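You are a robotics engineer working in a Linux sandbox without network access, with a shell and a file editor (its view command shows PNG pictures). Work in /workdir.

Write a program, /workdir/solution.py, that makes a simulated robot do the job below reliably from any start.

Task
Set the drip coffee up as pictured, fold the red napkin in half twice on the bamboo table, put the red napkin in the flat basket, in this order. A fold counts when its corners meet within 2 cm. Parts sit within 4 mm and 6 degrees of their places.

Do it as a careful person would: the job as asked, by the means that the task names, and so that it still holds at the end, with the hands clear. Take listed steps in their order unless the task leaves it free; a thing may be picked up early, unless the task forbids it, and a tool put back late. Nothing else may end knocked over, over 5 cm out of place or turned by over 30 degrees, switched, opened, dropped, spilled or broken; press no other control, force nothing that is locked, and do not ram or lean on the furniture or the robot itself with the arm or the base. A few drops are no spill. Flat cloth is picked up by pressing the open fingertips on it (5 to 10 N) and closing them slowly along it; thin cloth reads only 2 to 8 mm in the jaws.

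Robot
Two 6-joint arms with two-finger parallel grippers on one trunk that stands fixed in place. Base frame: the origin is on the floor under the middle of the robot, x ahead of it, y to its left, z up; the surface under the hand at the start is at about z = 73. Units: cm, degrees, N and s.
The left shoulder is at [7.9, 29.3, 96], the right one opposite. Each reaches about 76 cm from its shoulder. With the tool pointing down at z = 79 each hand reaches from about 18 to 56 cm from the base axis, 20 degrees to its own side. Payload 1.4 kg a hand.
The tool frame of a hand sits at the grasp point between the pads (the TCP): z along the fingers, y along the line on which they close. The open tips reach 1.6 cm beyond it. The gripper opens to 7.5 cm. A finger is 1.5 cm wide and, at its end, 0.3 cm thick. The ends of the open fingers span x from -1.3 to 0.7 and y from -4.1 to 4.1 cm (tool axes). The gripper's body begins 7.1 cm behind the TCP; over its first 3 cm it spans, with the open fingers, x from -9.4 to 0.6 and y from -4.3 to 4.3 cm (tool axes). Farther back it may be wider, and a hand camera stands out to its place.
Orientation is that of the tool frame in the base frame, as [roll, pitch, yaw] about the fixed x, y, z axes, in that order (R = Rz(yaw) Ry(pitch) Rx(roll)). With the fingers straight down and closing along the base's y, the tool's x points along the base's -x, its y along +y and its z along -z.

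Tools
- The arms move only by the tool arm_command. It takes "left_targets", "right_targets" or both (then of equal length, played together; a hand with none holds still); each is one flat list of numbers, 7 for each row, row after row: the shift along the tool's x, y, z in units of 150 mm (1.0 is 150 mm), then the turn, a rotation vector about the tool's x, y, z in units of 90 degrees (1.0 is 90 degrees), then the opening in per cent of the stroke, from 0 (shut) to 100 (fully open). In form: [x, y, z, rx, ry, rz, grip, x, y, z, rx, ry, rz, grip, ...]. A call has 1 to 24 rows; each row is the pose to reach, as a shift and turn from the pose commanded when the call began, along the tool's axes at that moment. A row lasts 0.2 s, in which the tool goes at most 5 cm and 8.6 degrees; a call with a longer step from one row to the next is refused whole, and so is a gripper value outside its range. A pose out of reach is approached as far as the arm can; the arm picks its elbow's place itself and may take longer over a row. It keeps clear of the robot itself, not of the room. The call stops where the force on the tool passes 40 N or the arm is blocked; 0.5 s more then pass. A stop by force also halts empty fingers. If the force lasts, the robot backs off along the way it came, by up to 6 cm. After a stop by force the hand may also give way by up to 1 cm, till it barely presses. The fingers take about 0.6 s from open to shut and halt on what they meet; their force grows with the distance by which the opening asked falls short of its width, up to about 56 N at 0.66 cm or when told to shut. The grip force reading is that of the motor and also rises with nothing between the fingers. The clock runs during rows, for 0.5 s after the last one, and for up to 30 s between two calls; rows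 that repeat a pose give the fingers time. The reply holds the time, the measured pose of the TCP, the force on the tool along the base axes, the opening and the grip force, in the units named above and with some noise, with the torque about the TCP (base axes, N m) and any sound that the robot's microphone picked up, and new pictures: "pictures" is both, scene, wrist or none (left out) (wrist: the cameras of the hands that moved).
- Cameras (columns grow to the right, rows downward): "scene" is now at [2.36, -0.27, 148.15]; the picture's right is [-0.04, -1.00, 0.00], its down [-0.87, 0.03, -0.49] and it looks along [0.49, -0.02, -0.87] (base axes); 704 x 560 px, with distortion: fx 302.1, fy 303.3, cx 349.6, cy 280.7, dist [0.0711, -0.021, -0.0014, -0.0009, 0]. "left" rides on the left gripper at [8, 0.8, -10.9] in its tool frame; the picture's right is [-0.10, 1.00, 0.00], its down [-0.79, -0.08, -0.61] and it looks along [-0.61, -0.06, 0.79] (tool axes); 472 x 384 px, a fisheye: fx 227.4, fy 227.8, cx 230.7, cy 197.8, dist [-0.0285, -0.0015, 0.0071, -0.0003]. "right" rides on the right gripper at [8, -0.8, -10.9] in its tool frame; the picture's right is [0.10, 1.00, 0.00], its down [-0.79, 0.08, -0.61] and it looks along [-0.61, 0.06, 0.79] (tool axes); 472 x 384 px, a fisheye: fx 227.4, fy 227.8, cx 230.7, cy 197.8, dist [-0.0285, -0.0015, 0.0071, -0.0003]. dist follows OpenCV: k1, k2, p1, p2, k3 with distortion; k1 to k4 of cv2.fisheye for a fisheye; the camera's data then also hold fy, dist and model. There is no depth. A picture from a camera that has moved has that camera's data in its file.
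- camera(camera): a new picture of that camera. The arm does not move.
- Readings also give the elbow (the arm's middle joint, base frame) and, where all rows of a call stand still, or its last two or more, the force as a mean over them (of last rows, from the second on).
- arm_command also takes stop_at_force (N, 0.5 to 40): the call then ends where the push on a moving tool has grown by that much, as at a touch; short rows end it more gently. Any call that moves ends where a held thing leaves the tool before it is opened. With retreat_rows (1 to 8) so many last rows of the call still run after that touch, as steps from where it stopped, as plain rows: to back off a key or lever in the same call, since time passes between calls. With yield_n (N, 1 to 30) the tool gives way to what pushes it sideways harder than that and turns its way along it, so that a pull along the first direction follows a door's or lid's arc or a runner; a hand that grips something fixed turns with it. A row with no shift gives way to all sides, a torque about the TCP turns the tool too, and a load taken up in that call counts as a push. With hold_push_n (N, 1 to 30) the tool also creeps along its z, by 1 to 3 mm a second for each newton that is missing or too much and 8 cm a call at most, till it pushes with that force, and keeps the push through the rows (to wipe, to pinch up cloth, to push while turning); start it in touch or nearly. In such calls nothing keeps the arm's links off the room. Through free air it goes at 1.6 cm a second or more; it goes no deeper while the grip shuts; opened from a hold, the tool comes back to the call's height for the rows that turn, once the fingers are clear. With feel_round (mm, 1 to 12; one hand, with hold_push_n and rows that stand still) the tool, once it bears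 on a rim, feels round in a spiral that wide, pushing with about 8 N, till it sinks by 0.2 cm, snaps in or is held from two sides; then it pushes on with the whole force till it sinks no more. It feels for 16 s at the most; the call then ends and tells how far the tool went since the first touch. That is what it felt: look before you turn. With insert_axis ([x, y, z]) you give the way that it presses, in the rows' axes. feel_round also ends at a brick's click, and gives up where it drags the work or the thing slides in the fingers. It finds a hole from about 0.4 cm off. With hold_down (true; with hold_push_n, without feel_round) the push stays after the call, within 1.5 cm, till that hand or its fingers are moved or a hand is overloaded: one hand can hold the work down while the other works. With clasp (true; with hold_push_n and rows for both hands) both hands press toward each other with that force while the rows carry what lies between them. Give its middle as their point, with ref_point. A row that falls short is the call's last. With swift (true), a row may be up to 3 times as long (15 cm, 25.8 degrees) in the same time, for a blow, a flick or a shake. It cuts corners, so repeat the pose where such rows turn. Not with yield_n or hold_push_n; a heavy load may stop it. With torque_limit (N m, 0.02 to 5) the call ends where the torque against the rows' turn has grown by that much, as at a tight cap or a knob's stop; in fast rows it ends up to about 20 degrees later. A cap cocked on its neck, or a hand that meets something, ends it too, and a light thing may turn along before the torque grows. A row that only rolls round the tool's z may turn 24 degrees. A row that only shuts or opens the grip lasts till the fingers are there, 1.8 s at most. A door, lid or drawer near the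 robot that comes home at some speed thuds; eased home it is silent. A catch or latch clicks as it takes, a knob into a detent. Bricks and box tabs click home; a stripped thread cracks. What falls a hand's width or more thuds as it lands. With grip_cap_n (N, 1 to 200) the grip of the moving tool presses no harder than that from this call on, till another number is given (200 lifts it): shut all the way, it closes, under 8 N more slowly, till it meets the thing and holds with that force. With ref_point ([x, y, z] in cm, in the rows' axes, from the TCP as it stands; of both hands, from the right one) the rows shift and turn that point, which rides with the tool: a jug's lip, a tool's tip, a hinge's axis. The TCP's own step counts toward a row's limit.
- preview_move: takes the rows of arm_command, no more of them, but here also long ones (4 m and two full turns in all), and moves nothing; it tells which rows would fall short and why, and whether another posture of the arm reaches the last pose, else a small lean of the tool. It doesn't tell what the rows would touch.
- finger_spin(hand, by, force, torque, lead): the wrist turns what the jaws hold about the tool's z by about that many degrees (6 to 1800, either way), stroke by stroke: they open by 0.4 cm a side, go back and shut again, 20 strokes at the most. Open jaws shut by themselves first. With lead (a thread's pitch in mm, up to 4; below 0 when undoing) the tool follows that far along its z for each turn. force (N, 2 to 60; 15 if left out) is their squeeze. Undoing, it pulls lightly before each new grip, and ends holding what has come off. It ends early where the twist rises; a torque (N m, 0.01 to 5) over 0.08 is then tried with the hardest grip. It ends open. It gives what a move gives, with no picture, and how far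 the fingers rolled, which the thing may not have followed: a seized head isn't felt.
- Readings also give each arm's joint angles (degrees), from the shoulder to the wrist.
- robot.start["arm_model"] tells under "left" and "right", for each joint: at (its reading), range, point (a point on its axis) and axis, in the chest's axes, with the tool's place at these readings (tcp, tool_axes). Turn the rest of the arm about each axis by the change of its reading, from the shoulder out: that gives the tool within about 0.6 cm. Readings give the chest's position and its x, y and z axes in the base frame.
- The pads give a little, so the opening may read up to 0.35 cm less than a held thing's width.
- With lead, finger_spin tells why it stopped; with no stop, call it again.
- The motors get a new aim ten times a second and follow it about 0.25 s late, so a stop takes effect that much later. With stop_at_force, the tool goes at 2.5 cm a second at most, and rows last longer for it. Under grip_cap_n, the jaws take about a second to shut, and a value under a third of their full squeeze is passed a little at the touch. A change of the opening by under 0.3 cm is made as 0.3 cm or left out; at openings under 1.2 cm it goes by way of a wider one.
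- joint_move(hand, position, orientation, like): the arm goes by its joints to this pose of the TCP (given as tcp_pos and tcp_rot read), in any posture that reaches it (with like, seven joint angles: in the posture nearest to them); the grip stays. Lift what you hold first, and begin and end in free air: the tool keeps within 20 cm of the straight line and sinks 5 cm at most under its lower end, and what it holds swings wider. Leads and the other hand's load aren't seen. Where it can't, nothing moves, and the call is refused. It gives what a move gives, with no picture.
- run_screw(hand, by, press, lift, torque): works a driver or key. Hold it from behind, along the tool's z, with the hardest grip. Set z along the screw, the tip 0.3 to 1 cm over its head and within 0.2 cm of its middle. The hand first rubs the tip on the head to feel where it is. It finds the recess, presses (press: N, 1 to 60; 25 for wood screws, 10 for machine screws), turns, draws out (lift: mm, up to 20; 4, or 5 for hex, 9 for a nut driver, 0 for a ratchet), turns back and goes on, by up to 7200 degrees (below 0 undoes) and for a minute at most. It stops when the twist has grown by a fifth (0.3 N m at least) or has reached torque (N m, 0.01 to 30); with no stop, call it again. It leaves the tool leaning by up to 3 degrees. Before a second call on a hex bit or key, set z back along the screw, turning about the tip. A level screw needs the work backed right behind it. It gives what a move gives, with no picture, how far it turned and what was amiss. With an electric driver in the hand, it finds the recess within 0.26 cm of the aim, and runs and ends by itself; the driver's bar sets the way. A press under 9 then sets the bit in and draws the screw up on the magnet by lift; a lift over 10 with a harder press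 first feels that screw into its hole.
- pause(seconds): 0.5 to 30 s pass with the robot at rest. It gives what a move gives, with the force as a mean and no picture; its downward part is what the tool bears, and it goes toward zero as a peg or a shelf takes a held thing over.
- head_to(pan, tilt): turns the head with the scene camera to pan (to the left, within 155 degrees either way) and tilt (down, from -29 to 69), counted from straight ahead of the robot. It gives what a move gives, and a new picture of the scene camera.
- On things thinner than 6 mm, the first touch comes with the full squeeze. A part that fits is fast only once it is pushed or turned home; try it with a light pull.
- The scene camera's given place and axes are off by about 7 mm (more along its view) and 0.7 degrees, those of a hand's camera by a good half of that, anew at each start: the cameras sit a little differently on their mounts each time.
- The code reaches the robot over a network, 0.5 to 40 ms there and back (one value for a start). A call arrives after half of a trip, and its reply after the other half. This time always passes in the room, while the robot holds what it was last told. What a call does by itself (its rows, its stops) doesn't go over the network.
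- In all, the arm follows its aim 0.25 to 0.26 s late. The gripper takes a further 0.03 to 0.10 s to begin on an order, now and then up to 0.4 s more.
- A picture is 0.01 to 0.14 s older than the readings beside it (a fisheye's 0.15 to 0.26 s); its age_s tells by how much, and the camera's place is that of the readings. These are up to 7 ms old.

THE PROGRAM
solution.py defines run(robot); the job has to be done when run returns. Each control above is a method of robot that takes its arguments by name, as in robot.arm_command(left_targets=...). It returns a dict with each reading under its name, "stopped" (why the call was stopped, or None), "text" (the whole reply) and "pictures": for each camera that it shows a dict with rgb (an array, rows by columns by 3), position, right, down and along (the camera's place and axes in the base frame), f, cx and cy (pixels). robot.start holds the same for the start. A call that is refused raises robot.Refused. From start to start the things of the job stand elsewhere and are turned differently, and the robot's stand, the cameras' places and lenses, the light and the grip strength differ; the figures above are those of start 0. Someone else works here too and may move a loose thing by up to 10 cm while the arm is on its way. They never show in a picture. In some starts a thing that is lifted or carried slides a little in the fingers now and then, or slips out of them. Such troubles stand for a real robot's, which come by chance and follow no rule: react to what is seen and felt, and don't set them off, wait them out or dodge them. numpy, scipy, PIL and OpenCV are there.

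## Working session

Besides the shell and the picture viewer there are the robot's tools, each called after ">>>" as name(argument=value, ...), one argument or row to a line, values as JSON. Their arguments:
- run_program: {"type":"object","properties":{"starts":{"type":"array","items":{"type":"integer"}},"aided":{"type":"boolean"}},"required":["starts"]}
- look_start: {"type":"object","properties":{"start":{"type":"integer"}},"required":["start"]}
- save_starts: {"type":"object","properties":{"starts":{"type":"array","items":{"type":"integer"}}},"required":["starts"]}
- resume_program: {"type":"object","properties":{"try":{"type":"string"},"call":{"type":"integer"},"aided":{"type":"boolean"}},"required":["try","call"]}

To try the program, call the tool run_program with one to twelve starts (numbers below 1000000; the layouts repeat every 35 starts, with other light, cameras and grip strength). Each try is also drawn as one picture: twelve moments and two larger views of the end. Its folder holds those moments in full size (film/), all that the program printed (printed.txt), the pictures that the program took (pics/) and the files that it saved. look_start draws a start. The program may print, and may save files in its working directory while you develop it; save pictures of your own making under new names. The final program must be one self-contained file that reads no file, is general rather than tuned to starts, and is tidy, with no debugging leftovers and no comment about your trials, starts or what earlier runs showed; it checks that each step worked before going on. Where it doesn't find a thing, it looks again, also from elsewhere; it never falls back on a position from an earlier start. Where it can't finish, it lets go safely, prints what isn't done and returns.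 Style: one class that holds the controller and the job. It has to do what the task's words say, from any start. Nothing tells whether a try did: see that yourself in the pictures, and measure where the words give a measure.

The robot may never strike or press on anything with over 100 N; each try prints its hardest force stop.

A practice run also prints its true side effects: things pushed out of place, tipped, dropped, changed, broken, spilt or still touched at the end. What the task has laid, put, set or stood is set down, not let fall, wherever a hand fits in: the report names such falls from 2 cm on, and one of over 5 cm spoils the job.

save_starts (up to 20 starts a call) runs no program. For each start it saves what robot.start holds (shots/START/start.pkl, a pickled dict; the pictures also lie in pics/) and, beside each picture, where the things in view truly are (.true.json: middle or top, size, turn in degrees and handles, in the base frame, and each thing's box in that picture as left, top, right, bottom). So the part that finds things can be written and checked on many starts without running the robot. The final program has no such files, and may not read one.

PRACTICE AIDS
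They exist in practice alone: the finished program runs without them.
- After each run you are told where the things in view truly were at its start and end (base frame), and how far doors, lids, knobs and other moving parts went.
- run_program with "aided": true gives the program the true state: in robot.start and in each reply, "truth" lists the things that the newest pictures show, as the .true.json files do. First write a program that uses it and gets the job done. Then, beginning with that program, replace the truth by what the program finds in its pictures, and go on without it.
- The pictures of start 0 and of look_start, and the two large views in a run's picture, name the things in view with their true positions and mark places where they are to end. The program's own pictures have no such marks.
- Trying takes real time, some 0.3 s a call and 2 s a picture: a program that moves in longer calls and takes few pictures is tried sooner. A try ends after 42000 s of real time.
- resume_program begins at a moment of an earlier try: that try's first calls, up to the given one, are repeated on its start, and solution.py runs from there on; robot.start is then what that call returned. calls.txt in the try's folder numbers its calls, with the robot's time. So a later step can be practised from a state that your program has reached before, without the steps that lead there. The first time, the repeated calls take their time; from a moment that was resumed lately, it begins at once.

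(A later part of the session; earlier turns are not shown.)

```bash
cd /workdir; cat src/10_geom.py src/45_cloth.py src/80_run.py
```

```text
"""Sets up the drip coffee, folds the red napkin twice and lays it in the flat basket.

The arms' readings are off by degrees, so one Kalman filter holds the errors of the arms and the
cameras together with the poses of the things. Each picture updates it by fitting the things' edges.
Units are cm and degrees; a pose is a 4 x 4 matrix.
"""
import contextlib
import itertools

import cv2
import numpy as np
from numpy.linalg import norm
from scipy.optimize import least_squares

TABLE = 73.0
SIDE = {'left': -1, 'right': 1}
JOINT_LOW = np.array([-148, -88, 14, -88, 2, -118])
JOINT_HIGH = np.array([173, 118, 175, 88, 178, 118])
STROKE = 7.5
TIP = 1.6


# ---------------------------------------------------------------- poses and the arm's kinematics

def turn(axis, angle):
    c, s = np.cos(np.radians(angle)), np.sin(np.radians(angle))
    i, j = (axis + 1) % 3, (axis + 2) % 3
    pose = np.eye(4)
    pose[i, i], pose[i, j], pose[j, i], pose[j, j] = c, -s, s, c
    return pose


def shift(x=0.0, y=0.0, z=0.0):
    pose = np.eye(4)
    pose[:3, 3] = x, y, z
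    return pose


def invert(pose):
    back = np.eye(4)
    back[:3, :3] = pose[:3, :3].T
    back[:3, 3] = -pose[:3, 3] @ pose[:3, :3]
    return back


def carry(pose, points):
    return np.asarray(points) @ pose[:3, :3].T + pose[:3, 3]


def twist(vector):
    """The pose for a shift and a rotation vector."""
    pose = shift(*vector[:3])
    pose[:3, :3] = cv2.Rodrigues(np.radians(np.asarray(vector[3:], float)))[0]
    return pose


def untwist(pose):
    axis = np.array([pose[2, 1] - pose[1, 2], pose[0, 2] - pose[2, 0], pose[1, 0] - pose[0, 1]]) / 2
    sine = max(norm(axis), 1e-12)
    angle = np.degrees(np.arctan2(sine, (np.trace(pose) - 2) / 2))
    return np.concatenate([pose[:3, 3], axis * angle / sine])


def blend(start, end, share):
    return start @ twist(untwist(invert(start) @ end) * share)


def heading(vector):
    return np.degrees(np.arctan2(vector[1], vector[0]))


def tool_pose(point, yaw, lean=0.0):
    """Fingers down, then leaning so that they point toward the heading yaw."""
    return shift(*point) @ turn(2, yaw) @ turn(1, 180 - lean)


FLANGE_TO_TOOL = shift(16.63, 0, -4.4) @ turn(1, 90)


def links(hand, q):
    """The poses of the arm's six joints and of the tool."""
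    s = SIDE[hand]
    steps = [shift(6, -30 * s, 96) @ turn(2, s * q[0]), shift(2) @ turn(1, q[1]),
             shift(z=26.4) @ turn(1, q[2] - 90), shift(24.5, 0, 6) @ turn(1, q[3]),
             shift(7.4) @ turn(2, s * (90 - q[4])), turn(0, s * q[5]), FLANGE_TO_TOOL]
    return list(itertools.accumulate(steps, np.matmul))


def joints(hand, pose):
    """The joint angles for a tool pose; out of reach, the elbow is straight."""
    s = SIDE[hand]
    wrist = shift(-6, 30 * s, -96) @ pose @ invert(FLANGE_TO_TOOL)
    swing = heading(wrist[:2, 3])
    wrist = turn(2, -swing) @ wrist
    yaw, pitch = np.degrees(np.arcsin(np.clip(wrist[1, 0], -1, 1))), heading([wrist[0, 0], -wrist[2, 0]])
    roll = heading((turn(2, -yaw) @ turn(1, -pitch) @ wrist)[1:3, 1])
    out, _, up = wrist[:3, 3] - [2, 0, 0] - 7.4 * turn(1, pitch)[:3, 0]
    upper, fore = 26.4, np.hypot(24.5, 6)
    bend = np.arccos(np.clip((out ** 2 + up ** 2 - upper ** 2 - fore ** 2) / (2 * upper * fore), -1, 1))
    shoulder = heading([up, out]) - heading([upper + fore * np.cos(bend), fore * np.sin(bend)])
    elbow = np.degrees(bend) + heading([24.5, 6])
    return np.array([s * swing, shoulder, elbow, pitch - shoulder - elbow + 90, 90 - s * yaw, s * roll])


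# The robot keeps balls of these radii round its wrist, gripper, fingers and camera clear of itself.
GUARD = np.array([6.5, 8.5, 8.8, 7, 4.4])
# An arm's shape as balls: the link that each rides on, its place there and its radius.
ARM_BALLS = np.array([[1, 0, 0, 22, 6.5], [2, 2, 0, 5, 7.5], [2, 11, 0, 6, 5.5], [2, 19, 0, 6, 5.3], [3, 1, 0, 0.5, 5.2],
                      [4, 0, 0, 6, 4.3], [4, 0, 0, 0, 4], [6, -4.4, 0, -15, 3.8], [6, -2, 0, -1.5, 2.2],
                      *([6, x, y, -7.5, 2.8] for x in (-2, -7) for y in (-3.5, 0, 3.5)),
                      [6, 9, 0, -12.4, 2.4], [6, 4, 0, -13, 1.5]])


def room_between(poses):
    """How far the two arms keep apart."""
    on, places, radii = ARM_BALLS[:, 0].astype(int), ARM_BALLS[:, 1:4], ARM_BALLS[:, 4]
    chains = (np.array(links(hand, joints(hand, poses[hand])))[on, :3] for hand in SIDE)
    left, right = (np.einsum('nij,nj->ni', chain[..., :3], places) + chain[..., 3] for chain in chains)
    return (norm(left[:, None] - right, axis=2) - radii[:, None] - radii).min()


def body_room(hand, q):
    """How far the wrist and the hand keep from the robot's own cross beam and shoulder post."""
    chain = links(hand, q)
    points = np.vstack([chain[3][:3, 3], chain[4][:3, 3], carry(chain[6], [[-4.4, 0, -9], [-2, 0, -3], [7, 0, -11]])])
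    beam = norm(np.maximum(abs(points - [0, 0, 83.2]) - [15, 42.5, 0.45], 0), axis=1)
    post = np.hypot(norm(points[:, :2] - [6, -30 * SIDE[hand]], axis=1) - 4, np.maximum(abs(points[:, 2] - 92) - 7, 0))
    return (np.minimum(beam, post) - GUARD).min()


def leeway(hand, pose):
    """Degrees to the nearest joint limit; the last of the elbow's stretch and the robot's body count as limits."""
    q = joints(hand, pose)
    return min((q - JOINT_LOW).min(), (JOINT_HIGH - q).min(), (q[2] - 26) / 2, 2 * body_room(hand, q) - 2)


def joint_loads(hand, q):
    """The torques (N m) of the arm's own weight."""
    chain = links(hand, q)
    spots = [link[:3, 3] for link in chain]
    masses = [(1, 1.5, (spots[1] + spots[2]) / 2), (2, 1.0, (spots[2] + spots[3]) / 2),
              (3, 0.5, (spots[3] + spots[4]) / 2), (5, 0.9, carry(chain[6], [-3, 0, -9]))]
    s = SIDE[hand]
    loads = []
    for i, (axis, sign) in enumerate([(2, s), (1, 1), (1, 1), (1, 1), (2, -s), (0, s)]):
        lever = sum(kg * (middle - spots[i]) for link, kg, middle in masses if link >= i)
        loads.append(sign * chain[i][:3, axis] @ np.cross(lever, [0, 0, -0.0981]))
    return np.array(loads)


def derive(function, x, used, step=0.01):
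    """A function's value and its Jacobian, which is worked out in the used columns only."""
    value = function(x)
    slope = np.zeros((len(value), len(x)))
    for i in used:
        moved = x.copy()
        moved[i] += step
        slope[:, i] = (function(moved) - value) / step
    return value, slope


# ---------------------------------------------------------------- how the hands hold cloth

SQUARE = 30.3


def strains(hand, pose, gap, poses):
    """What speaks against a pose: joint limits, reach and nearby things."""
    farther = shift(*2.5 * outward(hand, pose[:3, 3])) @ pose
    short = norm((links(hand, joints(hand, farther))[-1] - farther)[:3, 3])
    room = min(clearance([pose], gap, poses, ('table', 'basket')),
               clearance([shift(z=z) @ pose for z in (0, 2, 4, 6)], gap, {name: poses[name] for name in STACKING}) - 0.5)
    return np.array([max(6 - leeway(hand, pose), 0) / 2.2 + 2 * short, 1.7 * max(1.5 - room, 0)])


def ease(aims, poses, guesses=None, level=(), fixed=None, gap=0.0, upright=10, onward=(0, 0, 0)):
    """For each hand's spot and yaw, the tool's pose with the least swing, lean and roll that reach it with ease.

    Also returns these tilts. The hands in level keep both fingertips equally high. fixed holds the pose of a hand that stays.
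    """
    def unpack(values):
        tilts = {hand: tilt * [1, 1, hand not in level] for hand, tilt in zip(aims, values.reshape(-1, 3))}
        return {hand: tips_pose(spot, yaw + tilts[hand][0], *tilts[hand][1:]) for hand, (spot, yaw) in aims.items()}, tilts

    def faults(values):
        tools, tilts = unpack(values)
        both = {**(fixed or {}), **tools}
        parts = [[1.7 * max(margin - room_between(both), 0) if len(both) > 1 else 0]]
        for hand, tilt in tilts.items():
            parts += [(tilt - [0, upright, 0]) / ([15, 10, 1] if hand in level else [30, 40, 30]), strains(hand, shift(*onward) @ tools[hand], gap, poses)]
        return np.concatenate(parts)

    margin = 1.8 + 0.15 * max(np.ptp([spot for spot, _ in aims.values()], axis=0).max() - 14, 0)
    starts = [np.ravel([(guesses or {}).get(hand, (0, upright, 0)) for hand in aims]), np.tile([0, 30, 0], len(aims))]
    fits = [least_squares(faults, start + 0.1, x_scale=10, ftol=0.01, max_nfev=15) for start in starts]
    return unpack(min(fits, key=lambda fit: fit.cost).x)


def gathering(pose, way, start, gap, step, follow):
    """The pose and gap of a hand that has gone from one gap to another on cloth that lies toward way.

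    It follows by a share of the change, so that the inner finger stays, and rolls to keep the outer one a step lower.
    """
    pivot = shift(*carry(pose, TIPS) + way * gap / 2) @ turn(2, heading(way))
    roll = np.degrees(step / max(start + 0.3, 1.5) - step / max(gap + 0.3, 1.5))
    return shift(*way * (start - gap) * follow) @ pivot @ turn(1, roll) @ invert(pivot) @ pose, gap


def flat_frame(point, yaw):
    return shift(*point[:2], TABLE) @ turn(2, yaw)


def line_aims(frame, x, z, width, facings):
    """Each hand's spot and yaw for holding the ends of a line, x ahead of its frame and z over it."""
    return {hand: (carry(frame, [x, -SIDE[hand] * width / 2, z]), heading(frame[:2, 0]) + 90 * facing)
            for hand, facing in facings.items()}


def strip_site(poses, edge, limit):
    """Where the first fold's open side is laid, no farther left than limit: a frame with x toward the fold.

    The strip points at the robot, keeps off the other things, and lets the hands finish both folds within easy reach.
    """
    area = np.array([[x, y, 0, 2.5] for x in np.linspace(0, 19, 5) for y in np.linspace(-15, 15, 7)])
    sites = []
    for slant, y in itertools.product(range(10, 31, 4), range(-10, 36)):
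        site = flat_frame([0, y], slant - 90)
        site = shift(max(edge + V['margin'], 26) - carry(site, area[:, :3])[:, 0].min()) @ site
        balls = np.column_stack([carry(site, area[:, :3]), area[:, 3]])
        room = min(distance(balls, name, pose) for name, pose in poses.items() if name in RINGS)
        reaches = [norm(carry(site, spot)[:2] - [6, -30 * SIDE[hand]])
                   for hand, spot in (('left', [4.5, 14, 0]), ('right', [28, 0, 0]), ('right', [3.5, -14, 0]))]
        sites.append((np.sum(np.maximum(np.subtract(reaches, [56, 48, 50]), 0) ** 2) / 10 + slant / 10 + abs(y - 10) / 50
                      + 10 * max(-room, 0) + 5 * max(balls[:, 1].max() - limit, 0), len(sites), site))
    return min(sites)[2]

    # ------------------------------------------------------------ the whole job

    def release(self):
        """Sets down what the hands hold, and lets go."""
        pinching = [hand for hand in SIDE if self.holds_cloth(hand)]
        if pinching:
            for hand in pinching:
                self.settle(hand)
            drop = min(clearance([self.tool(hand)], 0, self.poses()) for hand in pinching) - 2
            self.glide({hand: [shift(z=-max(drop, 0)) @ self.aim[hand]] for hand in pinching}, speed=1.5)
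        for hand in SIDE:
            if self.load(hand):
                name = self.load(hand)[0]
                self.go(hand, shift(z=STACKING[name][2] + 1.5) @ self.tool(hand), speed=1.0)
                self.stand(name, hand, *self.origin)
            elif self.gap[hand] == 0:
                self.fingers(hand, min(self.reading[hand + '_finger_gap'] + 2, STROKE))
                self.withdraw(hand, 3)

    def attempt(self, step, *arguments):
        """Does a step of the job; after a trouble it lets go, looks and tries again. Tells whether it is done."""
        for tries in range(6):
            try:
                if tries:
                    self.release()
                    self.survey()
                step(*arguments)
                return True
            except (RuntimeError, self.robot.Refused) as trouble:
                print(trouble)
        return False

    def begin(self):
        self.find_napkin()
        self.fixtures['card'] = shift(*self.pose('server')[:3, 3]) @ CARD

    def finish(self):
        self.release()
        for hand in sorted(SIDE, key=lambda hand: self.read(hand)[0, 3]):
            self.park(hand)

    def run(self):
        for hand in SIDE:
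            self.see_fingers(hand, self.robot.start['pictures'][hand])
        steps = [('finding the things', self.begin), ('making room', self.make_room),
                 *((f'setting up the {name}', self.place, name) for name in STACKING),
                 ('folding the napkin', self.fold), ('putting the napkin in the basket', self.stow)]
        while steps and self.attempt(*steps[0][1:]):
            del steps[0]
        for _ in range(2):
            with contextlib.suppress(RuntimeError, self.robot.Refused):
                self.finish()
        print('Not done: ' + ', '.join(words for words, *_ in steps) if steps else 'Done.')


def run(robot):
    Job(robot).run()
```

```bash
cd /workdir; cat src/50_class.py
```

```text
# ---------------------------------------------------------------- the controller and the job

# The filter's blocks of six numbers, each with its mean and standard deviation at the start. A joint's
# error is an offset, a sag under its load, a lag behind its last motion, and a play that any move renews.
ARM_ERRORS = {'offset': ([0] * 6, [1.5, 1.5, 1.5, 2, 2, 3]),
              'sag': ([0, 0.03, 0.1, 0.8, 0.8, 0], [0, 0.12, 0.25, 0.7, 0.7, 0.2]),
              'lag': ([0.12, 0.03, 0.03, 0, 0.05, 0.05], [0.06, 0.05, 0.06, 0.06, 0.07, 0.05]),
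              'play': ([0] * 6, [0.07, 0.08, 0.1, 0.2, 0.25, 0.15]),
              'mount': ([0] * 6, [0.25, 0.25, 0.45, 0.4, 0.4, 0.4])}
BLOCKS = {'scene': ([0] * 6, [0.7, 0.7, 1.0, 0.7, 0.7, 0.7]), 'glance': ([0] * 6, [0.08] * 6),
          **{(hand, kind): prior for hand in SIDE for kind, prior in ARM_ERRORS.items()},
          **{name: ([0] * 6, [0] * 6) for name in (*RINGS, 'napkin')}}
SLOT = {key: slice(6 * i, 6 * i + 6) for i, key in enumerate(BLOCKS)}
# The share of a thing's edges that a picture has to show for it to count as seen.
SEEN = {'server': 0.47, 'phin': 0.5, 'lid': 0.55, 'tea': 0.5, 'press': 0.5, 'pot': 0.45, 'tumbler': 0.4,
        'basket': 0.45, 'napkin': 0.55}
# The score that a search's find has to reach.
FOUND = {'server': 0.5, 'phin': 0.35, 'lid': 0.45, 'tea': 0.18, 'press': 0.38, 'pot': 0.25, 'tumbler': 0.24, 'basket': 0.38}


class Job:
    """A step that can't be done raises RuntimeError; the job then lets go, looks again and tries anew."""

    def __init__(self, robot):
        self.robot, self.reading = robot, robot.start
        self.x = np.concatenate([mean for mean, _ in BLOCKS.values()]).astype(float)
        self.spread = np.diag(np.concatenate([sigma for _, sigma in BLOCKS.values()]) ** 2)
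        self.anchor, self.holder, self.fixtures, self.missed = {}, {}, {'table': shift(z=TABLE)}, set(FOUND)
        self.aim = {hand: self.read(hand) for hand in SIDE}
        self.gap = {hand: self.reading[hand + '_finger_gap'] for hand in SIDE}
        self.q = {hand: joints(hand, self.read(hand)) for hand in SIDE}
        self.loads = {hand: joint_loads(hand, self.q[hand]) for hand in SIDE}
        self.sense = {hand: np.zeros(6) for hand in SIDE}
        self.mount = {hand: invert(self.read(hand)) @ camera_pose(robot.start['pictures'][hand]) for hand in SIDE}
        self.pictures, self.placed, self.adrift, self.tilts = {}, [], set(), {}
        self.cloth = self.corners = self.edge = self.origin = None

    # ------------------------------------------------------------ the belief

    def read(self, hand):
        roll, pitch, yaw = self.reading[hand + '_tcp_rot']
        return shift(*self.reading[hand + '_tcp_pos']) @ turn(2, yaw) @ turn(1, pitch) @ turn(0, roll)

    def joint_errors(self, hand, x, loads):
        offset, sag, lag, play = (x[SLOT[hand, kind]] for kind in ('offset', 'sag', 'lag', 'play'))
        return offset + sag * loads - lag * self.sense[hand] + play

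    def tool(self, hand, x=None):
        """Where the hand truly is."""
        x = self.x if x is None else x
        return links(hand, self.q[hand] + self.joint_errors(hand, x, self.loads[hand]))[-1]

    def tools(self):
        return {hand: self.tool(hand) for hand in SIDE}

    def reading_for(self, hand, pose):
        """What the hand reads when it truly is at pose."""
        q = joints(hand, pose)
        return links(hand, q - self.joint_errors(hand, self.x, joint_loads(hand, q)))[-1]

    def eye(self, camera, x=None):
        x = self.x if x is None else x
        if camera == 'scene':
            return self.pictures['scene']['pose'] @ twist(x[SLOT['scene']] + x[SLOT['glance']])
        return self.tool(camera, x) @ self.mount[camera] @ twist(x[SLOT[camera, 'mount']])

    def pose(self, name, x=None):
        x = self.x if x is None else x
        local = self.anchor[name] @ twist(x[SLOT[name]])
        return self.tool(self.holder[name], x) @ local if self.holder.get(name) else local

    def poses(self):
        return {**self.fixtures, **{name: self.pose(name) for name in self.anchor}}

    def columns(self, *owners):
        """The filter's entries that belong to these things, hands or cameras."""
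        owners += ('glance',) * ('scene' in owners) + tuple(self.holder.get(owner) for owner in owners)
        return [i for key, slot in SLOT.items() if (key if isinstance(key, str) else key[0]) in owners
                for i in range(slot.start, slot.stop)]

    def learn(self, miss, *owners):
        """Updates the filter with the knowledge that miss(x) is a standard normal error."""
        prior = self.x
        for _ in range(3):
            value, slope = derive(miss, self.x, self.columns(*owners))
            gain = np.linalg.solve(slope @ self.spread @ slope.T + np.eye(len(value)), slope @ self.spread).T
            before, self.x = self.x, prior - gain @ (value - slope @ (self.x - prior))
            if abs(self.x - before).max() < 0.3:
                break
        rest = np.eye(len(prior)) - gain @ slope
        self.spread = rest @ self.spread @ rest.T + gain @ gain.T

    def forget(self, key, kept, sigma):
        """Keeps only a share of what is known of a block, and adds new doubt."""
        slot, kept = SLOT[key], np.broadcast_to(kept, 6)
        self.x[slot] *= kept
        self.spread[slot] *= kept[:, None]
        self.spread[:, slot] *= kept
        self.spread[slot, slot] += np.diag(np.square(sigma))

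    def put(self, name, pose, sigma):
        self.anchor[name], self.holder[name] = pose, None
        self.forget(name, 0, sigma)

    def loosen(self, name, slide, angle):
        """Allows for a thing's having moved: over its support, or between the pads."""
        if self.holder[name]:
            lever = invert(self.anchor[name]) @ shift(*PAD)
            slope = derive(lambda v: untwist(lever @ twist(v) @ invert(lever)), np.zeros(6), range(6))[1]
            slope *= [slide, 0.005, slide, angle / 10, angle, angle / 10]
            self.spread[SLOT[name], SLOT[name]] += slope @ slope.T
        elif self.pose(name)[2, 3] > TABLE + 0.6:
            self.forget(name, 1, [slide / 2, slide / 2, slide / 2, angle, angle, 0])
        else:
            self.forget(name, 1, [slide, slide, 0, 0, 0, angle])

    def hand_over(self, name, holder):
        """Lets a thing ride with a hand from now on, or with none."""
        def local(x):
            return (invert(self.tool(holder, x)) if holder else np.eye(4)) @ self.pose(name, x)

        anchor, change = local(self.x), np.eye(len(self.x))
        change[SLOT[name]] = derive(lambda x: untwist(invert(anchor) @ local(x)), self.x, self.columns(name, holder))[1]
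        self.spread = change @ self.spread @ change.T
        self.x[SLOT[name]] = 0
        self.anchor[name], self.holder[name] = anchor, holder

    def note(self, reply):
        self.reading = reply
        for hand in SIDE:
            q = joints(hand, self.read(hand))
            moved, self.q[hand] = q - self.q[hand], q
            if abs(moved).max() > 0.12:
                self.loads[hand] = joint_loads(hand, q)
                self.sense[hand] = np.clip(self.sense[hand] + moved / 0.2, -1, 1)
                kept = np.exp(-abs(moved) / 1.0 - 0.1)
                self.forget((hand, 'play'), kept, np.sqrt(1 - kept ** 2) * ARM_ERRORS['play'][1])
                self.forget((hand, 'offset'), 1, np.full(6, 0.015 * np.sqrt(abs(moved).max())))
                for name in (name for name, holder in self.holder.items() if holder == hand):
                    self.loosen(name, 0.02 + 0.003 * abs(moved).max(), 0.2 + 0.03 * abs(moved).max())

    # ------------------------------------------------------------ looking

    def develop(self, camera, picture):
        picture = self.pictures[camera] = dict(picture, planes=colour_planes(picture['rgb']))
        if camera == 'scene':
            picture.update(pose=camera_pose(picture), clear=np.ones(picture['planes'].shape[:2], np.float32))
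            self.forget('glance', 0, BLOCKS['glance'][1])
        else:
            tool = invert(self.eye(camera)) @ self.tool(camera)
            picture['clear'] = hand_mask(picture, tool, self.reading[camera + '_finger_gap'])
        picture['tint'] = table_tint(picture)
        return picture

    def register(self, picture, relative, edges_at, enough, *owners):
        """Fits edges whose pose in the camera's frame is relative(x), and learns from them if enough are found."""
        guess = relative(self.x)
        slope = derive(lambda x: untwist(invert(guess) @ relative(x)), self.x, self.columns(*owners))[1]
        pose, share, evidence = fit_edges(picture, guess, slope @ self.spread @ slope.T, edges_at)
        if share >= enough:
            self.learn(lambda x: evidence[0] @ untwist(invert(pose) @ relative(x)) - evidence[1], *owners)
        return share >= enough

    def see_fingers(self, hand, picture):
        """Learns from the fingers' outline how the camera sits on the hand."""
        picture = dict(picture, planes=colour_planes(picture['rgb']), clear=np.ones(picture['rgb'].shape[:2], 'f4'))
        edges = finger_edges(self.reading[hand + '_finger_gap'])
        return self.register(picture, lambda x: invert(self.mount[hand] @ twist(x[SLOT[hand, 'mount']])),
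                             lambda _: edges, 0.6, hand)

    def see(self, camera, name):
        """Looks for a thing in a camera's last picture: True if seen, False if it isn't there, None if unsure."""
        picture, eye, poses = self.pictures[camera], self.eye(camera), self.poses()

        def edges_at(pose):
            edges = unhidden_edges(name, {**poses, name: eye @ pose}, eye[:3, 3])
            if len(edges) == 0:
                return edges
            return edges[sample(picture['clear'], project(picture, carry(pose, edges[:, :3]))) > 0.9]

        def relative(x):
            return invert(self.eye(camera, x)) @ self.pose(name, x)

        guess = relative(self.x)
        shown, whole = len(edges_at(guess)), len(thing_edges(name, invert(guess)[:3, 3]))
        if shown < max(10, 0.3 * whole):
            return None
        if self.register(picture, relative, edges_at, SEEN[name], camera, name):
            return True
        if name in self.placed or self.sunk(name) or shown < 0.6 * whole and not self.holder[name]:
            return None
        spread = self.spread.copy()
        self.loosen(name, 0.8, 6)
        if self.register(picture, relative, edges_at, SEEN[name] + 0.1, camera, name):
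            return True
        self.spread = spread
        return False

    def observe(self, camera, picture):
        """Updates the belief from a picture."""
        self.develop(camera, picture)
        for name in SEEN:
            seen = self.see(camera, name) if name in self.anchor else None
            if seen is not None:
                self.missed = self.missed - {name} if seen else self.missed | {name}

    def search(self, camera, strictness=1.0):
        """Searches the table in a camera's last picture for the missed things; tells whether all are found."""
        for name in FOUND:
            if name not in self.missed or self.holder.get(name):
                continue
            others = {other: self.pose(other) for other in self.anchor.keys() - self.missed - set(self.placed)}
            for score, pose in find_on_table(self.pictures[camera], self.eye(camera), name):
                middle = np.append(carry(pose, [0, 0, 0.6]), 1.0)
                if score > FOUND[name] * strictness and middle[0] > (self.edge or 0) - 3 and all(
                        distance(middle, *other) > 0 for other in others.items() if other[0] in FOUND):
                    self.put(name, pose, [1, 1, 0.02, 0.1, 0.1, 3])
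                    if self.see(camera, name) or strictness == 1:
                        self.missed.discard(name)
                        break
            for part in self.placed if name == 'server' else []:
                self.put(part, seat(part, self.poses()), [0.5, 0.5, 0.1, 1.5, 1.5, 0])
        return not self.missed & {name for name in FOUND if not self.holder.get(name)}

    def survey(self):
        """Parks the hands and finds what is not where it was thought to be: with the scene camera, then with a hand's."""
        for pan, tilt, aside in ((-6, 58, 0), (-14, 62, 5), (4, 54, 8)):
            for hand in sorted(SIDE, key=lambda hand: self.read(hand)[0, 3]):
                self.park(hand, aside)
            self.note(self.robot.head_to(pan=pan, tilt=tilt))
            self.observe('scene', self.reading['pictures']['scene'])
            if self.search('scene'):
                return
        for x, y in [] if self.load('right') else itertools.product((28, 42), (-35, -18, 0)):
            self.travel('right', tool_pose([x, y, 96], heading(outward('right', [x, y]))), look=True)
            if self.search('right', 0.7):
                return
        raise RuntimeError('not found: ' + ', '.join(sorted(self.missed)))

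    # ------------------------------------------------------------ moving

    def play(self, rows, look=False, **options):
        """Sends rows of (commanded pose, opening in cm) for one or both hands; tells whether all of them ran."""
        count = len(next(iter(rows.values())))
        for first in range(0, count, 24):
            targets = {}
            for hand, line in rows.items():
                back = invert(self.aim[hand])
                targets[hand + '_targets'] = [
                    float(value) for pose, gap in line[first:first + 24]
                    for value in (*untwist(back @ pose) / np.repeat([15, 90], 3), np.clip(100 * gap / STROKE, 0, 100))]
            last = first + 24 >= count
            self.note(self.robot.arm_command(pictures='wrist' if look and last else 'none', **targets, **options))
            cut = self.reading['stopped'] or 'out of reach' in self.reading['text']
            for hand, line in rows.items():
                self.aim[hand], self.gap[hand] = line[first:first + 24][-1]
                if cut or 'hold_push_n' in options:
                    self.aim[hand] = self.read(hand)
                    self.adrift.add(hand)
            for name, holder in self.holder.items():
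                if holder and self.gap[holder] == 0 and not self.holds(holder, GRIPS[name][0]):
                    self.hand_over(name, None)
                    self.put(name, shift(*self.pose(name)[:2, 3], TABLE), [2, 2, 0.02, 0.1, 0.1, 3])
                    self.missed.add(name)
                    raise RuntimeError(f'the {name} slipped out of the fingers')
            if cut:
                return False
        for hand in rows if look else []:
            self.observe(hand, self.reading['pictures'][hand])
        return True

    def settle(self, hand):
        """Makes the commanded pose known again after a call that left it unknown. For free air only."""
        if hand in self.adrift:
            self.aim[hand] = self.read(hand)
            with contextlib.suppress(self.robot.Refused):
                self.note(self.robot.joint_move(hand=hand, position=self.reading[hand + '_tcp_pos'],
                                                orientation=self.reading[hand + '_tcp_rot'],
                                                like=self.reading[hand + '_joint angles']))
                self.adrift.discard(hand)

    def glide(self, ways, gap=None, speed=3.0, look=False, rest=0, **options):
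        """Moves hands together through commanded poses, easing into and out of each."""
        rows = {hand: [] for hand in ways}
        for leg in range(len(next(iter(ways.values())))):
            ends = {hand: ([self.aim[hand]] + way)[leg:leg + 2] for hand, way in ways.items()}
            if all(abs(a - b).max() < 1e-3 for a, b in ends.values()):
                continue
            cruise = max(steps_between(a, b, speed, 2.7 * speed) for a, b in ends.values())
            pace = np.minimum(1, (np.minimum(np.arange(cruise + 2), np.arange(cruise + 2)[::-1]) + 1) / 3)
            pace = pace if cruise > 1 else np.ones(1)
            for hand, (a, b) in ends.items():
                rows[hand] += [blend(a, b, share) for share in np.cumsum(pace) / pace.sum()]
        for hand, line in rows.items():
            line += [ways[hand][-1]] * max(rest, 2 * look, len(line) == 0)
        return self.play({hand: [(pose, self.gap[hand] if gap is None else gap) for pose in line]
                          for hand, line in rows.items()}, look, **options)

    def go(self, hand, *poses, **options):
        """Moves a hand through true poses."""
        return self.glide({hand: [self.reading_for(hand, pose) for pose in poses]}, **options)

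    def nudge(self, hand, pose, wiggle=0.0, **options):
        """Corrects a hand by what it lacks of a true pose nearby, so that friction is made up for.

        The command never lies more than a light push under the hand. A wiggle circles round it on the way.
        """
        wanted = self.reading_for(hand, pose)
        lead = untwist(invert(wanted) @ self.aim[hand] @ invert(self.tool(hand)) @ pose)
        lead *= np.repeat([min(1, 1.0 / (norm(lead[:3]) + 1e-9)), min(1, 1.0 / (norm(lead[3:]) + 1e-9))], 3)
        aim = wanted @ twist(lead)
        aim[2, 3] = max(aim[2, 3], self.read(hand)[2, 3] - 1.1)
        if wiggle:
            phases = np.linspace(0, np.pi, 22)
            way = [shift(*wiggle * np.sin(a) ** 0.5 * turn(2, np.degrees(6 * a))[:2, 0]) @ aim for a in phases[:-1]]
            return self.play({hand: [(pose, self.gap[hand]) for pose in way + [aim] * 3]}, **options)
        return self.glide({hand: [aim]}, **{'speed': 0.7, **options})

    def load(self, hand):
        for name, holder in self.holder.items():
            if holder == hand:
                return name, invert(self.tool(hand)) @ self.pose(name)
        return None

    def travel(self, hand, goal, spared=(), **options):
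        """Takes a hand to a true pose, over whatever stands between."""
        gap = max(self.reading[hand + '_finger_gap'], options.get('gap') or 0)
        way, _ = plan_route(hand, self.tools(), goal, gap, self.poses(), spared, self.load(hand))
        if hand in self.adrift or options.get('gap', STROKE) < gap - 0.1:
            self.go(hand, way.pop(0))
            self.settle(hand)
        if not self.go(hand, *way, **options):
            raise RuntimeError('the arm did not get to where it was sent')

    def park(self, hand, aside=0):
        """Takes a hand out of the scene camera's way; what it holds stays upright."""
        goal = tool_pose([22 - aside / 2, -(41 + aside) * SIDE[hand], 100], -20 * SIDE[hand])
        if self.load(hand):
            lean = np.degrees(np.arccos(-self.tool(hand)[2, 2]))
            goal = tool_pose([28, -(50 + aside) * SIDE[hand], 93], -40 * SIDE[hand], lean)
        if norm((self.tool(hand) - goal)[:3, 3]) > 3.5:
            self.travel(hand, goal)

    def fingers(self, hand, gap, rows=3, **options):
        line = [(self.aim[hand], value) for value in np.linspace(self.reading[hand + '_finger_gap'], gap, rows + 1)[1:]]
        return self.play({hand: line + line[-1:] * 2}, **options)
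```

```bash
cd /workdir; cat tmp/x4.py; cat tmp/mock.py; cat tmp/dbg.py; cat tmp/seq.py; sed -n 235,300p tmp/70_v10.py
```

```text
# carry tests on the free table
def trial(s,kind,hand='left'):
    h=heading(s.corners[2:].sum(0)-s.corners[:2].sum(0));gap=V['gap3'];c=V['deep3']/2**.5;e=gap/2/2**.5
    if kind=='o': F,deep,skew,facing,out=flat_frame(s.corners[3],h-90),(c+e,-c+e),45,1,h+45
    if kind=='c': F,deep,skew,facing,out=flat_frame(s.corners[1],h+90),(c+e,-c+e),45,-1,h-135
    if kind=='s': F,deep,skew,facing,out,gap=flat_frame(s.corners[0],h),(V['deep5'],-V['inset6']),0,-1,h+180,V['deep5']+1.7
    s.P('@ TEST',kind);s.pinch({hand:F},{hand:5},{hand:facing},gap,{hand:deep},4,10,skew)
    p=carry(s.tool(hand),TIPS)*[1,1,0]+[0,0,TABLE];d=turn(2,out)[:3,0];yaw=heading(-s.tool(hand)[:2,0])
    s.lead({hand:(p+2*d+[0,0,3.5],yaw)},{hand:(p+6*d+[0,0,6],yaw)},speed=1.5,look=True)
    s.lead({hand:(p+11*d+[0,0,1.8],yaw)},level=[hand],speed=1.5,look=True)
    s.open_toward([hand],np.zeros(3),4.0);s.rise([hand],7);s.find_napkin(h)
def push(s,way):
    s.P('@ TEST slide');m=s.corners.mean(0)+3*np.array(way)/norm(way);m[2]=TABLE
    s.travel('left',tips_pose(m+[0,0,10],0,8),gap=0);s.slide({'left':(m,0)},np.array(way,float))
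def stow(s):
    for k in V['tests']:
        if k=='L': push(s,[5,8,0])
        elif k=='F': push(s,[8,0,0])
        else: trial(s,k)
Job.stow=stow;Job.trial=trial
V.setdefault('deep5',3.5);V.setdefault('inset6',6)
# kinematic dry run of the napkin steps on layouts: worst joint leeway, hand-hand room, clearance
import sys,traceback
from plan2 import *
import core,re
src=open('/workdir/tmp/x2.py').read();V=eval(re.search(r'^V=(.*)$',src,re.M)[1]);core.V=V
def rpy(T):
    R=T[:3,:3];return [np.degrees(np.arctan2(R[2,1],R[2,2])),np.degrees(-np.arcsin(R[2,0])),np.degrees(np.arctan2(R[1,0],R[0,0]))]
class Fake:
    Refused=KeyError
    def __init__(s,P):
        s.P=P;s.T={h:tool_pose([22,-41*SIDE[h],100],-20*SIDE[h]) for h in SIDE};s.g={h:7.5 for h in SIDE};s.t=0;s.w={};s.start=s.rep();s.n=0
    def rep(s):
        r={'stopped':None,'text':'','clock':s.t,'pictures':{h:dict(position=[0,0,0],right=[1,0,0],down=[0,1,0],along=[0,0,1]) for h in (*SIDE,'scene')}}
        for h in SIDE: r.update({h+'_tcp_pos':s.T[h][:3,3],h+'_tcp_rot':rpy(s.T[h]),h+'_finger_gap':max(s.g[h],.2),h+'_joint angles':[0]*7,h+'_force':[0,0,0],h+'_moment':[0,0,0]})
        return r
    def arm_command(s,left_targets=None,right_targets=None,**o):
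        R={h:np.reshape(t,(-1,7)) for h,t in (('left',left_targets),('right',right_targets)) if t};T0=dict(s.T);s.n+=1
        w='>'.join(f.name for f in traceback.extract_stack() if f.name in Job.__dict__ and f.name not in('play','glide','go'))
        for i in range(len(next(iter(R.values())))):
            s.t+=.2
            for h,r in R.items():
                T=T0[h]@twist(r[i,:6]*np.repeat([15,90],3));d=untwist(invert(s.T[h])@T)
                if 'hold_push_n' not in o: assert norm(d[:3])<5 and norm(d[3:])<8.6,(w,d)
                if 'hold_push_n' in o: T=T@shift(z=max(carry(T,TIPS)[2]-73.1,0)/-T[2,2])
                s.T[h]=T;s.g[h]=r[i,6]*.075
                if V.get('vv') and h=='right' and 'second_fold>re' in w: print(w,carry(T,TIPS),np.array(rpy(T)),'%.1f %.1f'%(clearance([T],s.g[h],s.P,('table','basket')),room_between(s.T)),min(s.P,key=lambda n:clearance([T],s.g[h],{n:s.P[n]})))
                m=s.w.setdefault(w.split('>')[0],{})
                for k,v in ((h[0]+'lee',leeway(h,T)),(h[0]+'clr',clearance([T],s.g[h],s.P,('table','basket'))),('room',room_between(s.T))):
                    if v<m.get(k,(99,))[0]: m[k]=(v,w.split('>',1)[-1])
        return s.rep()
    def joint_move(s,**k): return s.rep()
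    def head_to(s,**k): return s.rep()
class M(Job):
    def P(s,*a): pass
    def observe(s,*a): return set(FOUND)
    def spot_corner(s,h,f,*a): return np.zeros(3)
    spot_edges=spot_corner
    def lever(s,*a): return 0
    def find_napkin(s,yaw=0):
        s.survey();s.k=getattr(s,'k',-1)+1
        if s.k in(1,2):
            F=s.last[0];B=carry(F,[7,15,0])[0]-max(V['far'],s.edge+18)
            C=carry(F,[[0,15,0],[0,-15,0],[15,-15,0],[15,15,0]] if s.k==1 else [[0,15-B,0],[0,-B,0],[15,-B,0],[15,15-B,0]])
            s.corners=cloth_corners(C,yaw)[0]
        return np.array([15,15])
    def draw_back(s): Job.draw_back(s);s.last=strip_site(s.poses(),s.edge,s.corners[:,1].max()),0
    def fit_open_napkin(s): s.put('napkin',flat_frame(s.corners.mean(0),0),[0]*6)
    def say(s,t,hands): s.note_=getattr(s,'note_','')+' '+t+str([s.tilts[h].round() for h in hands]).replace(' ','').replace('.','')
    def pressed(s,f,*a): s.say('p',f);s.at=carry(s.tool(list(f)[0]),TIPS)
    def touch(s,aims,*a): Job.touch(s,aims,*a);s.say('t',aims)
    def open_toward(s,hands,*a):
        s.say('',hands);Job.open_toward(s,hands,*a)
        if s.k>=2: s.corners=s.corners+(carry(s.tool(list(hands)[0]),TIPS)-s.at)*[1,1,0]
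def dry(k,steps=('first_fold','second_fold','stow'),v=False):
    P,C,edge=world(k);f=Fake(P);j=M(f);j.x[:]=0;j.missed=set();j.corners=C;j.edge=edge
    for n in FOUND: j.put(n,P[n],[0]*6)
    j.fixtures['card']=P['card'];out=''
    for st in steps:
        try: j.find_napkin(10*(st=='stow'));getattr(j,V.get(st,st))()
        except Exception: traceback.print_exc();break
        st=V.get(st,st);out+=' | '+st[:3]+' '+' '.join('%s %.1f %s'%(k,*x) for k,x in f.w.get(st,{}).items() if x[0]<(2 if 'lee' in k else .3))
        if v and st[0]=='f': out+=' at %s th%.0f'%(j.last[0][:2,3],heading(j.last[0][:2,1]))
    print(k,'t%.0f n%d'%(f.t,f.n),out,j.note_.replace('array','').replace('(','').replace(')',''),flush=True)
if __name__=='__main__':
    for a in sys.argv[1:]:
        if '=' in a: exec('V[%r]=%s'%tuple(a.split('=',1)))
        elif a.endswith('.py'): exec(open(a).read())
        else: dry(int(a),v=True)


# ======== DEBUG WRAPPER (development only)
import pickle, time, sys, traceback, copy
np.set_printoptions(precision=2, suppress=True, linewidth=220)
NM = {'server': 'coffee server', 'basket': 'flat basket', 'phin': 'phin cup', 'tea': 'small tea cup', 'pot': 'milk pot', 'lid': 'phin lid', 'press': 'phin press', 'tumbler': 'small tumbler'}
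_fit = fit_edges
SHARES = []
def fit_edges(*a):
    r = _fit(*a); SHARES.append(r[1]); return r
class Dbg(Job):
    def __init__(s, robot):
        s.f = open('out.txt', 'w'); s.pk = open('log.pkl', 'wb'); s.truth = {}; s.n = 0; s.nobs = 0; s.t0 = time.time()
        Job.__init__(s, robot); s.take_truth(robot.start)
    def P(s, *a): print(*a, file=s.f, flush=True)
    def take_truth(s, r):
        for t in r.get('truth') or []: s.truth[t['name']] = t
    def where(s): return '>'.join(f.name for f in traceback.extract_stack() if f.name in Job.__dict__ and f.name not in ('run', 'note', 'play', 'glide', 'attempt', 'place', 'step', 'observe', 'go', 'fold', 'stow', 'glance'))[-60:]
    def state(s): return copy.deepcopy({k: v for k, v in s.__dict__.items() if k not in ('robot', 'f', 'pk', 'pictures', 'reading')} | {'reading': {k: v for k, v in s.reading.items() if k not in ('pictures', 'text')}})
    def note(s, r):
        s.n += 1; s.take_truth(r); Job.note(s, r)
    def play(s, rows, look=False, **o):
        try: return Job.play(s, rows, look, **o)
        finally: s.report(rows)
    def report(s, rows):
        r = s.reading
        for h in rows:
            s.P('#%d t%.0f w%.0f' % (s.n, r['clock'], time.time() - s.t0), s.where(), h[0], len(rows[h]), s.tool(h)[:3, 3], 'lag', (s.read(h) - s.aim[h])[:3, 3], 'F', r[h + '_force'], 'gap', r[h + '_finger_gap'], r[h + '_finger_force'], (r['stopped'] or ''.join(str(v) for k, v in r.items() if 'out of reach' in k))[:90])
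    def see(s, c, name):
        k = len(SHARES); r = Job.see(s, c, name)
        if SHARES[k:]: s.line += ' %s%s%s' % (name[:3], {True: ':', False: '!', None: '?'}[r], '/'.join('%d' % (100 * v) for v in SHARES[k:]))
        return r
    def observe(s, c, p):
        pickle.dump(dict(i=s.nobs, n=s.n, where=s.where(), cam=c, pic={k: v for k, v in p.items() if k != 'rgb'}, png=cv2.imencode('.png', p['rgb'])[1], state=s.state()), s.pk); s.pk.flush()
        s.line = ''; r = Job.observe(s, c, p); extra = ''
        for name in STACKING:
            if name in s.anchor and name not in s.placed and all(n in s.anchor for n in supports(name)):
                d = s.pose(name)[:3, 3] - seat(name, s.poses())[:3, 3]; extra = ' | %s off %s tilt %.1f' % (name, d, s.off_seat(name)[2])
                sup = STACKING[name][0]
                if NM[name] in s.truth and NM[sup] in s.truth:
                    def mid(n): return carry(s.pose(n), [0, 0, {'server': .95}.get(n) or max(b[2] for b in BODIES[n]) / 2])
                    extra += ' ERR %s ttilt %s' % (mid(name) - mid(sup) - np.subtract(s.truth[NM[name]]['centre'], s.truth[NM[sup]]['centre']), s.truth[NM[name]].get('tilt'))
                break
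        s.P('  obs%d' % s.nobs, c[0], s.line, extra); s.nobs += 1
        return r
def run(robot):
    j = Dbg(robot); import builtins
    def pr(*a, **k):
        if 'file' not in k: j.P('>>', *a)
        else: builtins.print(*a, **k)
    globals()['print'] = pr
    try: j.run()
    except (Exception, KeyboardInterrupt):
        j.P(traceback.format_exc()); print(traceback.format_exc()[-100:])
    j.P('END', j.n, time.process_time())
# seq.py RUN: napkin offsets at the end of each phase
from rp import *
for d in sorted(glob.glob('/workdir/runs/'+sys.argv[1]+'*')):
    L=load(d.split('/')[-1]);o=open(d+'/out.txt').read();k=d.split('start')[-1];print(k,o.split('\n')[0][:90],[l[3:50] for l in o.split('\n') if l[:2]=='>>'][:8])
    S=[];
    for e in L:
        t=e['state']['truth'].get('red napkin');w=e['where'].split('>')
        if not t or t['lies_open']>.9: continue
        w='>'.join(w)
        if w.endswith('open_toward') and 'second' in w: tag='opn'+e['cam'][0]
        elif 'first' in w and w.endswith('smooth>touch'): tag='F1a'
        elif 'second' in w and w.endswith('smooth>touch'): tag='pre'
        elif 'survey' in w: tag='srv'
        elif w.endswith('pinch>rise') and 'second' not in w and 'first' not in w: tag='pin'
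        else: continue
        if S and S[-1][0]==tag: S.pop()
        S.append((tag,e))
    for tag,e in S:
        if len(sys.argv)>2 and tag not in sys.argv[2:]: continue
        t=e['state']['truth']['red napkin'];C=np.array(t['own_corners']);f=lambda v:'%4.1f,%4.1f,%4.1f'%tuple(v@R);one=norm(C[2]-C[3])>22
        a=heading(C[3]-C[2]) if one else heading((C[3]+C[0])/2-t['centre'])-45;R=turn(2,a)[:3,:3]
        print('   %-4s#%d a%3.0f 0-3 %s | 1-2 %s'%(tag,e['i'],a,f(C[0]-C[3]),f(C[1]-C[2])),'' if one else '| 2-3 %s MAX %.1f xy %.1f'%(f(C[2]-C[3]),norm(C[:,None]-C,axis=2).max(),norm(C[:,None,:2]-C[:,:2],axis=2).max()))
            self.smooth(hand, ends[hand], facings[hand])
            self.retire(over(0, 7, [hand]))

    def retire(self, aims):
        """Takes hands up off the cloth, and then toward their own sides."""
        self.lead(aims, speed=2.0, look=True)
        self.lead({hand: (spot + [0.3 * (35 - spot[0]), -13 * SIDE[hand], 8], 0.6 * yaw) for hand, (spot, yaw) in aims.items()})

    def swivel(self):
        """Turns the folded napkin on the table under pressed fingertips, so that its corners face the basket."""
        def way(yaw, z=0.0):
            frames = (blend(start, end, share) for share in np.linspace(0, 1, 5))
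            return [tips_pose(carry(frame, [0, 0, z]), heading(frame[:2, 0]) + yaw, V['lean5']) for frame in frames]

        self.survey()
        self.find_napkin(20)
        x, y, _ = middle = self.corners.mean(0)
        start = flat_frame(middle, heading(self.corners[2:].sum(0) - self.corners[:2].sum(0)))
        end = flat_frame([max(min(x, self.pose('server')[0, 3] - 19), self.edge + 11), min(y, 7)], V['yaw5'])
        poses, gap = self.poses(), V['gap5']
        _, hand, yaw = min((sum(strain(hand, pose, gap, poses) for pose in way(yaw)) + abs(yaw - 45) / 100, hand, yaw)
                           for hand in SIDE for yaw in range(-45, 136, 15))
        self.travel(hand, way(yaw, 6)[0], gap=gap, look=True)
        self.go(hand, way(yaw, 2.5)[0], speed=2.0, look=True)
        self.press({hand: self.tool(hand)[:3, 1] * [1, 1, 0]}, gap, 0, V['force5'])
        self.pressed({hand: start}, {hand: np.zeros(2)}, {hand: np.zeros(2)}, V['force5'])
        grip = invert(start) @ self.tool(hand)
        for share in (0.5, 1):
            self.go(hand, blend(start, end, share) @ grip, speed=V['speed5'], look=True, hold_push_n=V['force5'])
        self.rise([hand], 6, gap)

    def stow(self):
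        """Draws the folded napkin by its corners over the table and the rim into the basket."""
        def aim(frame, z):
            return {'right': (carry(frame, [0, 0, z]), heading(frame[:2, 0]) - 90)}

        self.survey()
        self.find_napkin(0 if V['swivel'] else 20)
        basket, server = self.pose('basket'), self.pose('server')[:3, 3]
        basket = flat_frame(basket[:3, 3], (heading(basket[:2, 0]) + 45) % 90 + 45)
        frames = {'right': flat_frame(self.corners[2], heading(self.corners[1] - self.corners[2]) - 90)}
        deep, inset = self.pinch(frames, {'right': 3}, {'right': -1}, V['gap3'], {'right': (V['deep3'], V['inset3'])}, 4)['right']
        start, end = frames['right'] @ shift(deep, inset), basket @ shift(deep - 8.6, inset - 7.8)
        gate = flat_frame([max(min(end[0, 3] - 2 * (7.8 - inset), server[0] - 17), self.edge + 8), server[1] - 6], 90)
        self.lead(aim(flat_frame([gate[0, 3], start[1, 3] - 8], 85), V['z3']), aim(gate, V['z3']), speed=V['speed3'], look=True)
        rim = shift(0.45 * (gate - end)[0, 3]) @ basket @ shift(12, inset - 7.8)
        self.lead(aim(rim, V['z4']), aim(end @ shift(1), V['z4']), speed=V['speed3'], look=True)
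        self.lead(aim(end, V['low3']), level=['right'], speed=1.0, look=True)
        self.open_toward(['right'], -end[:3, 0] * 0.6, 3.0)
        self.lead(aim(end, 9), speed=1.5, look=True)
```

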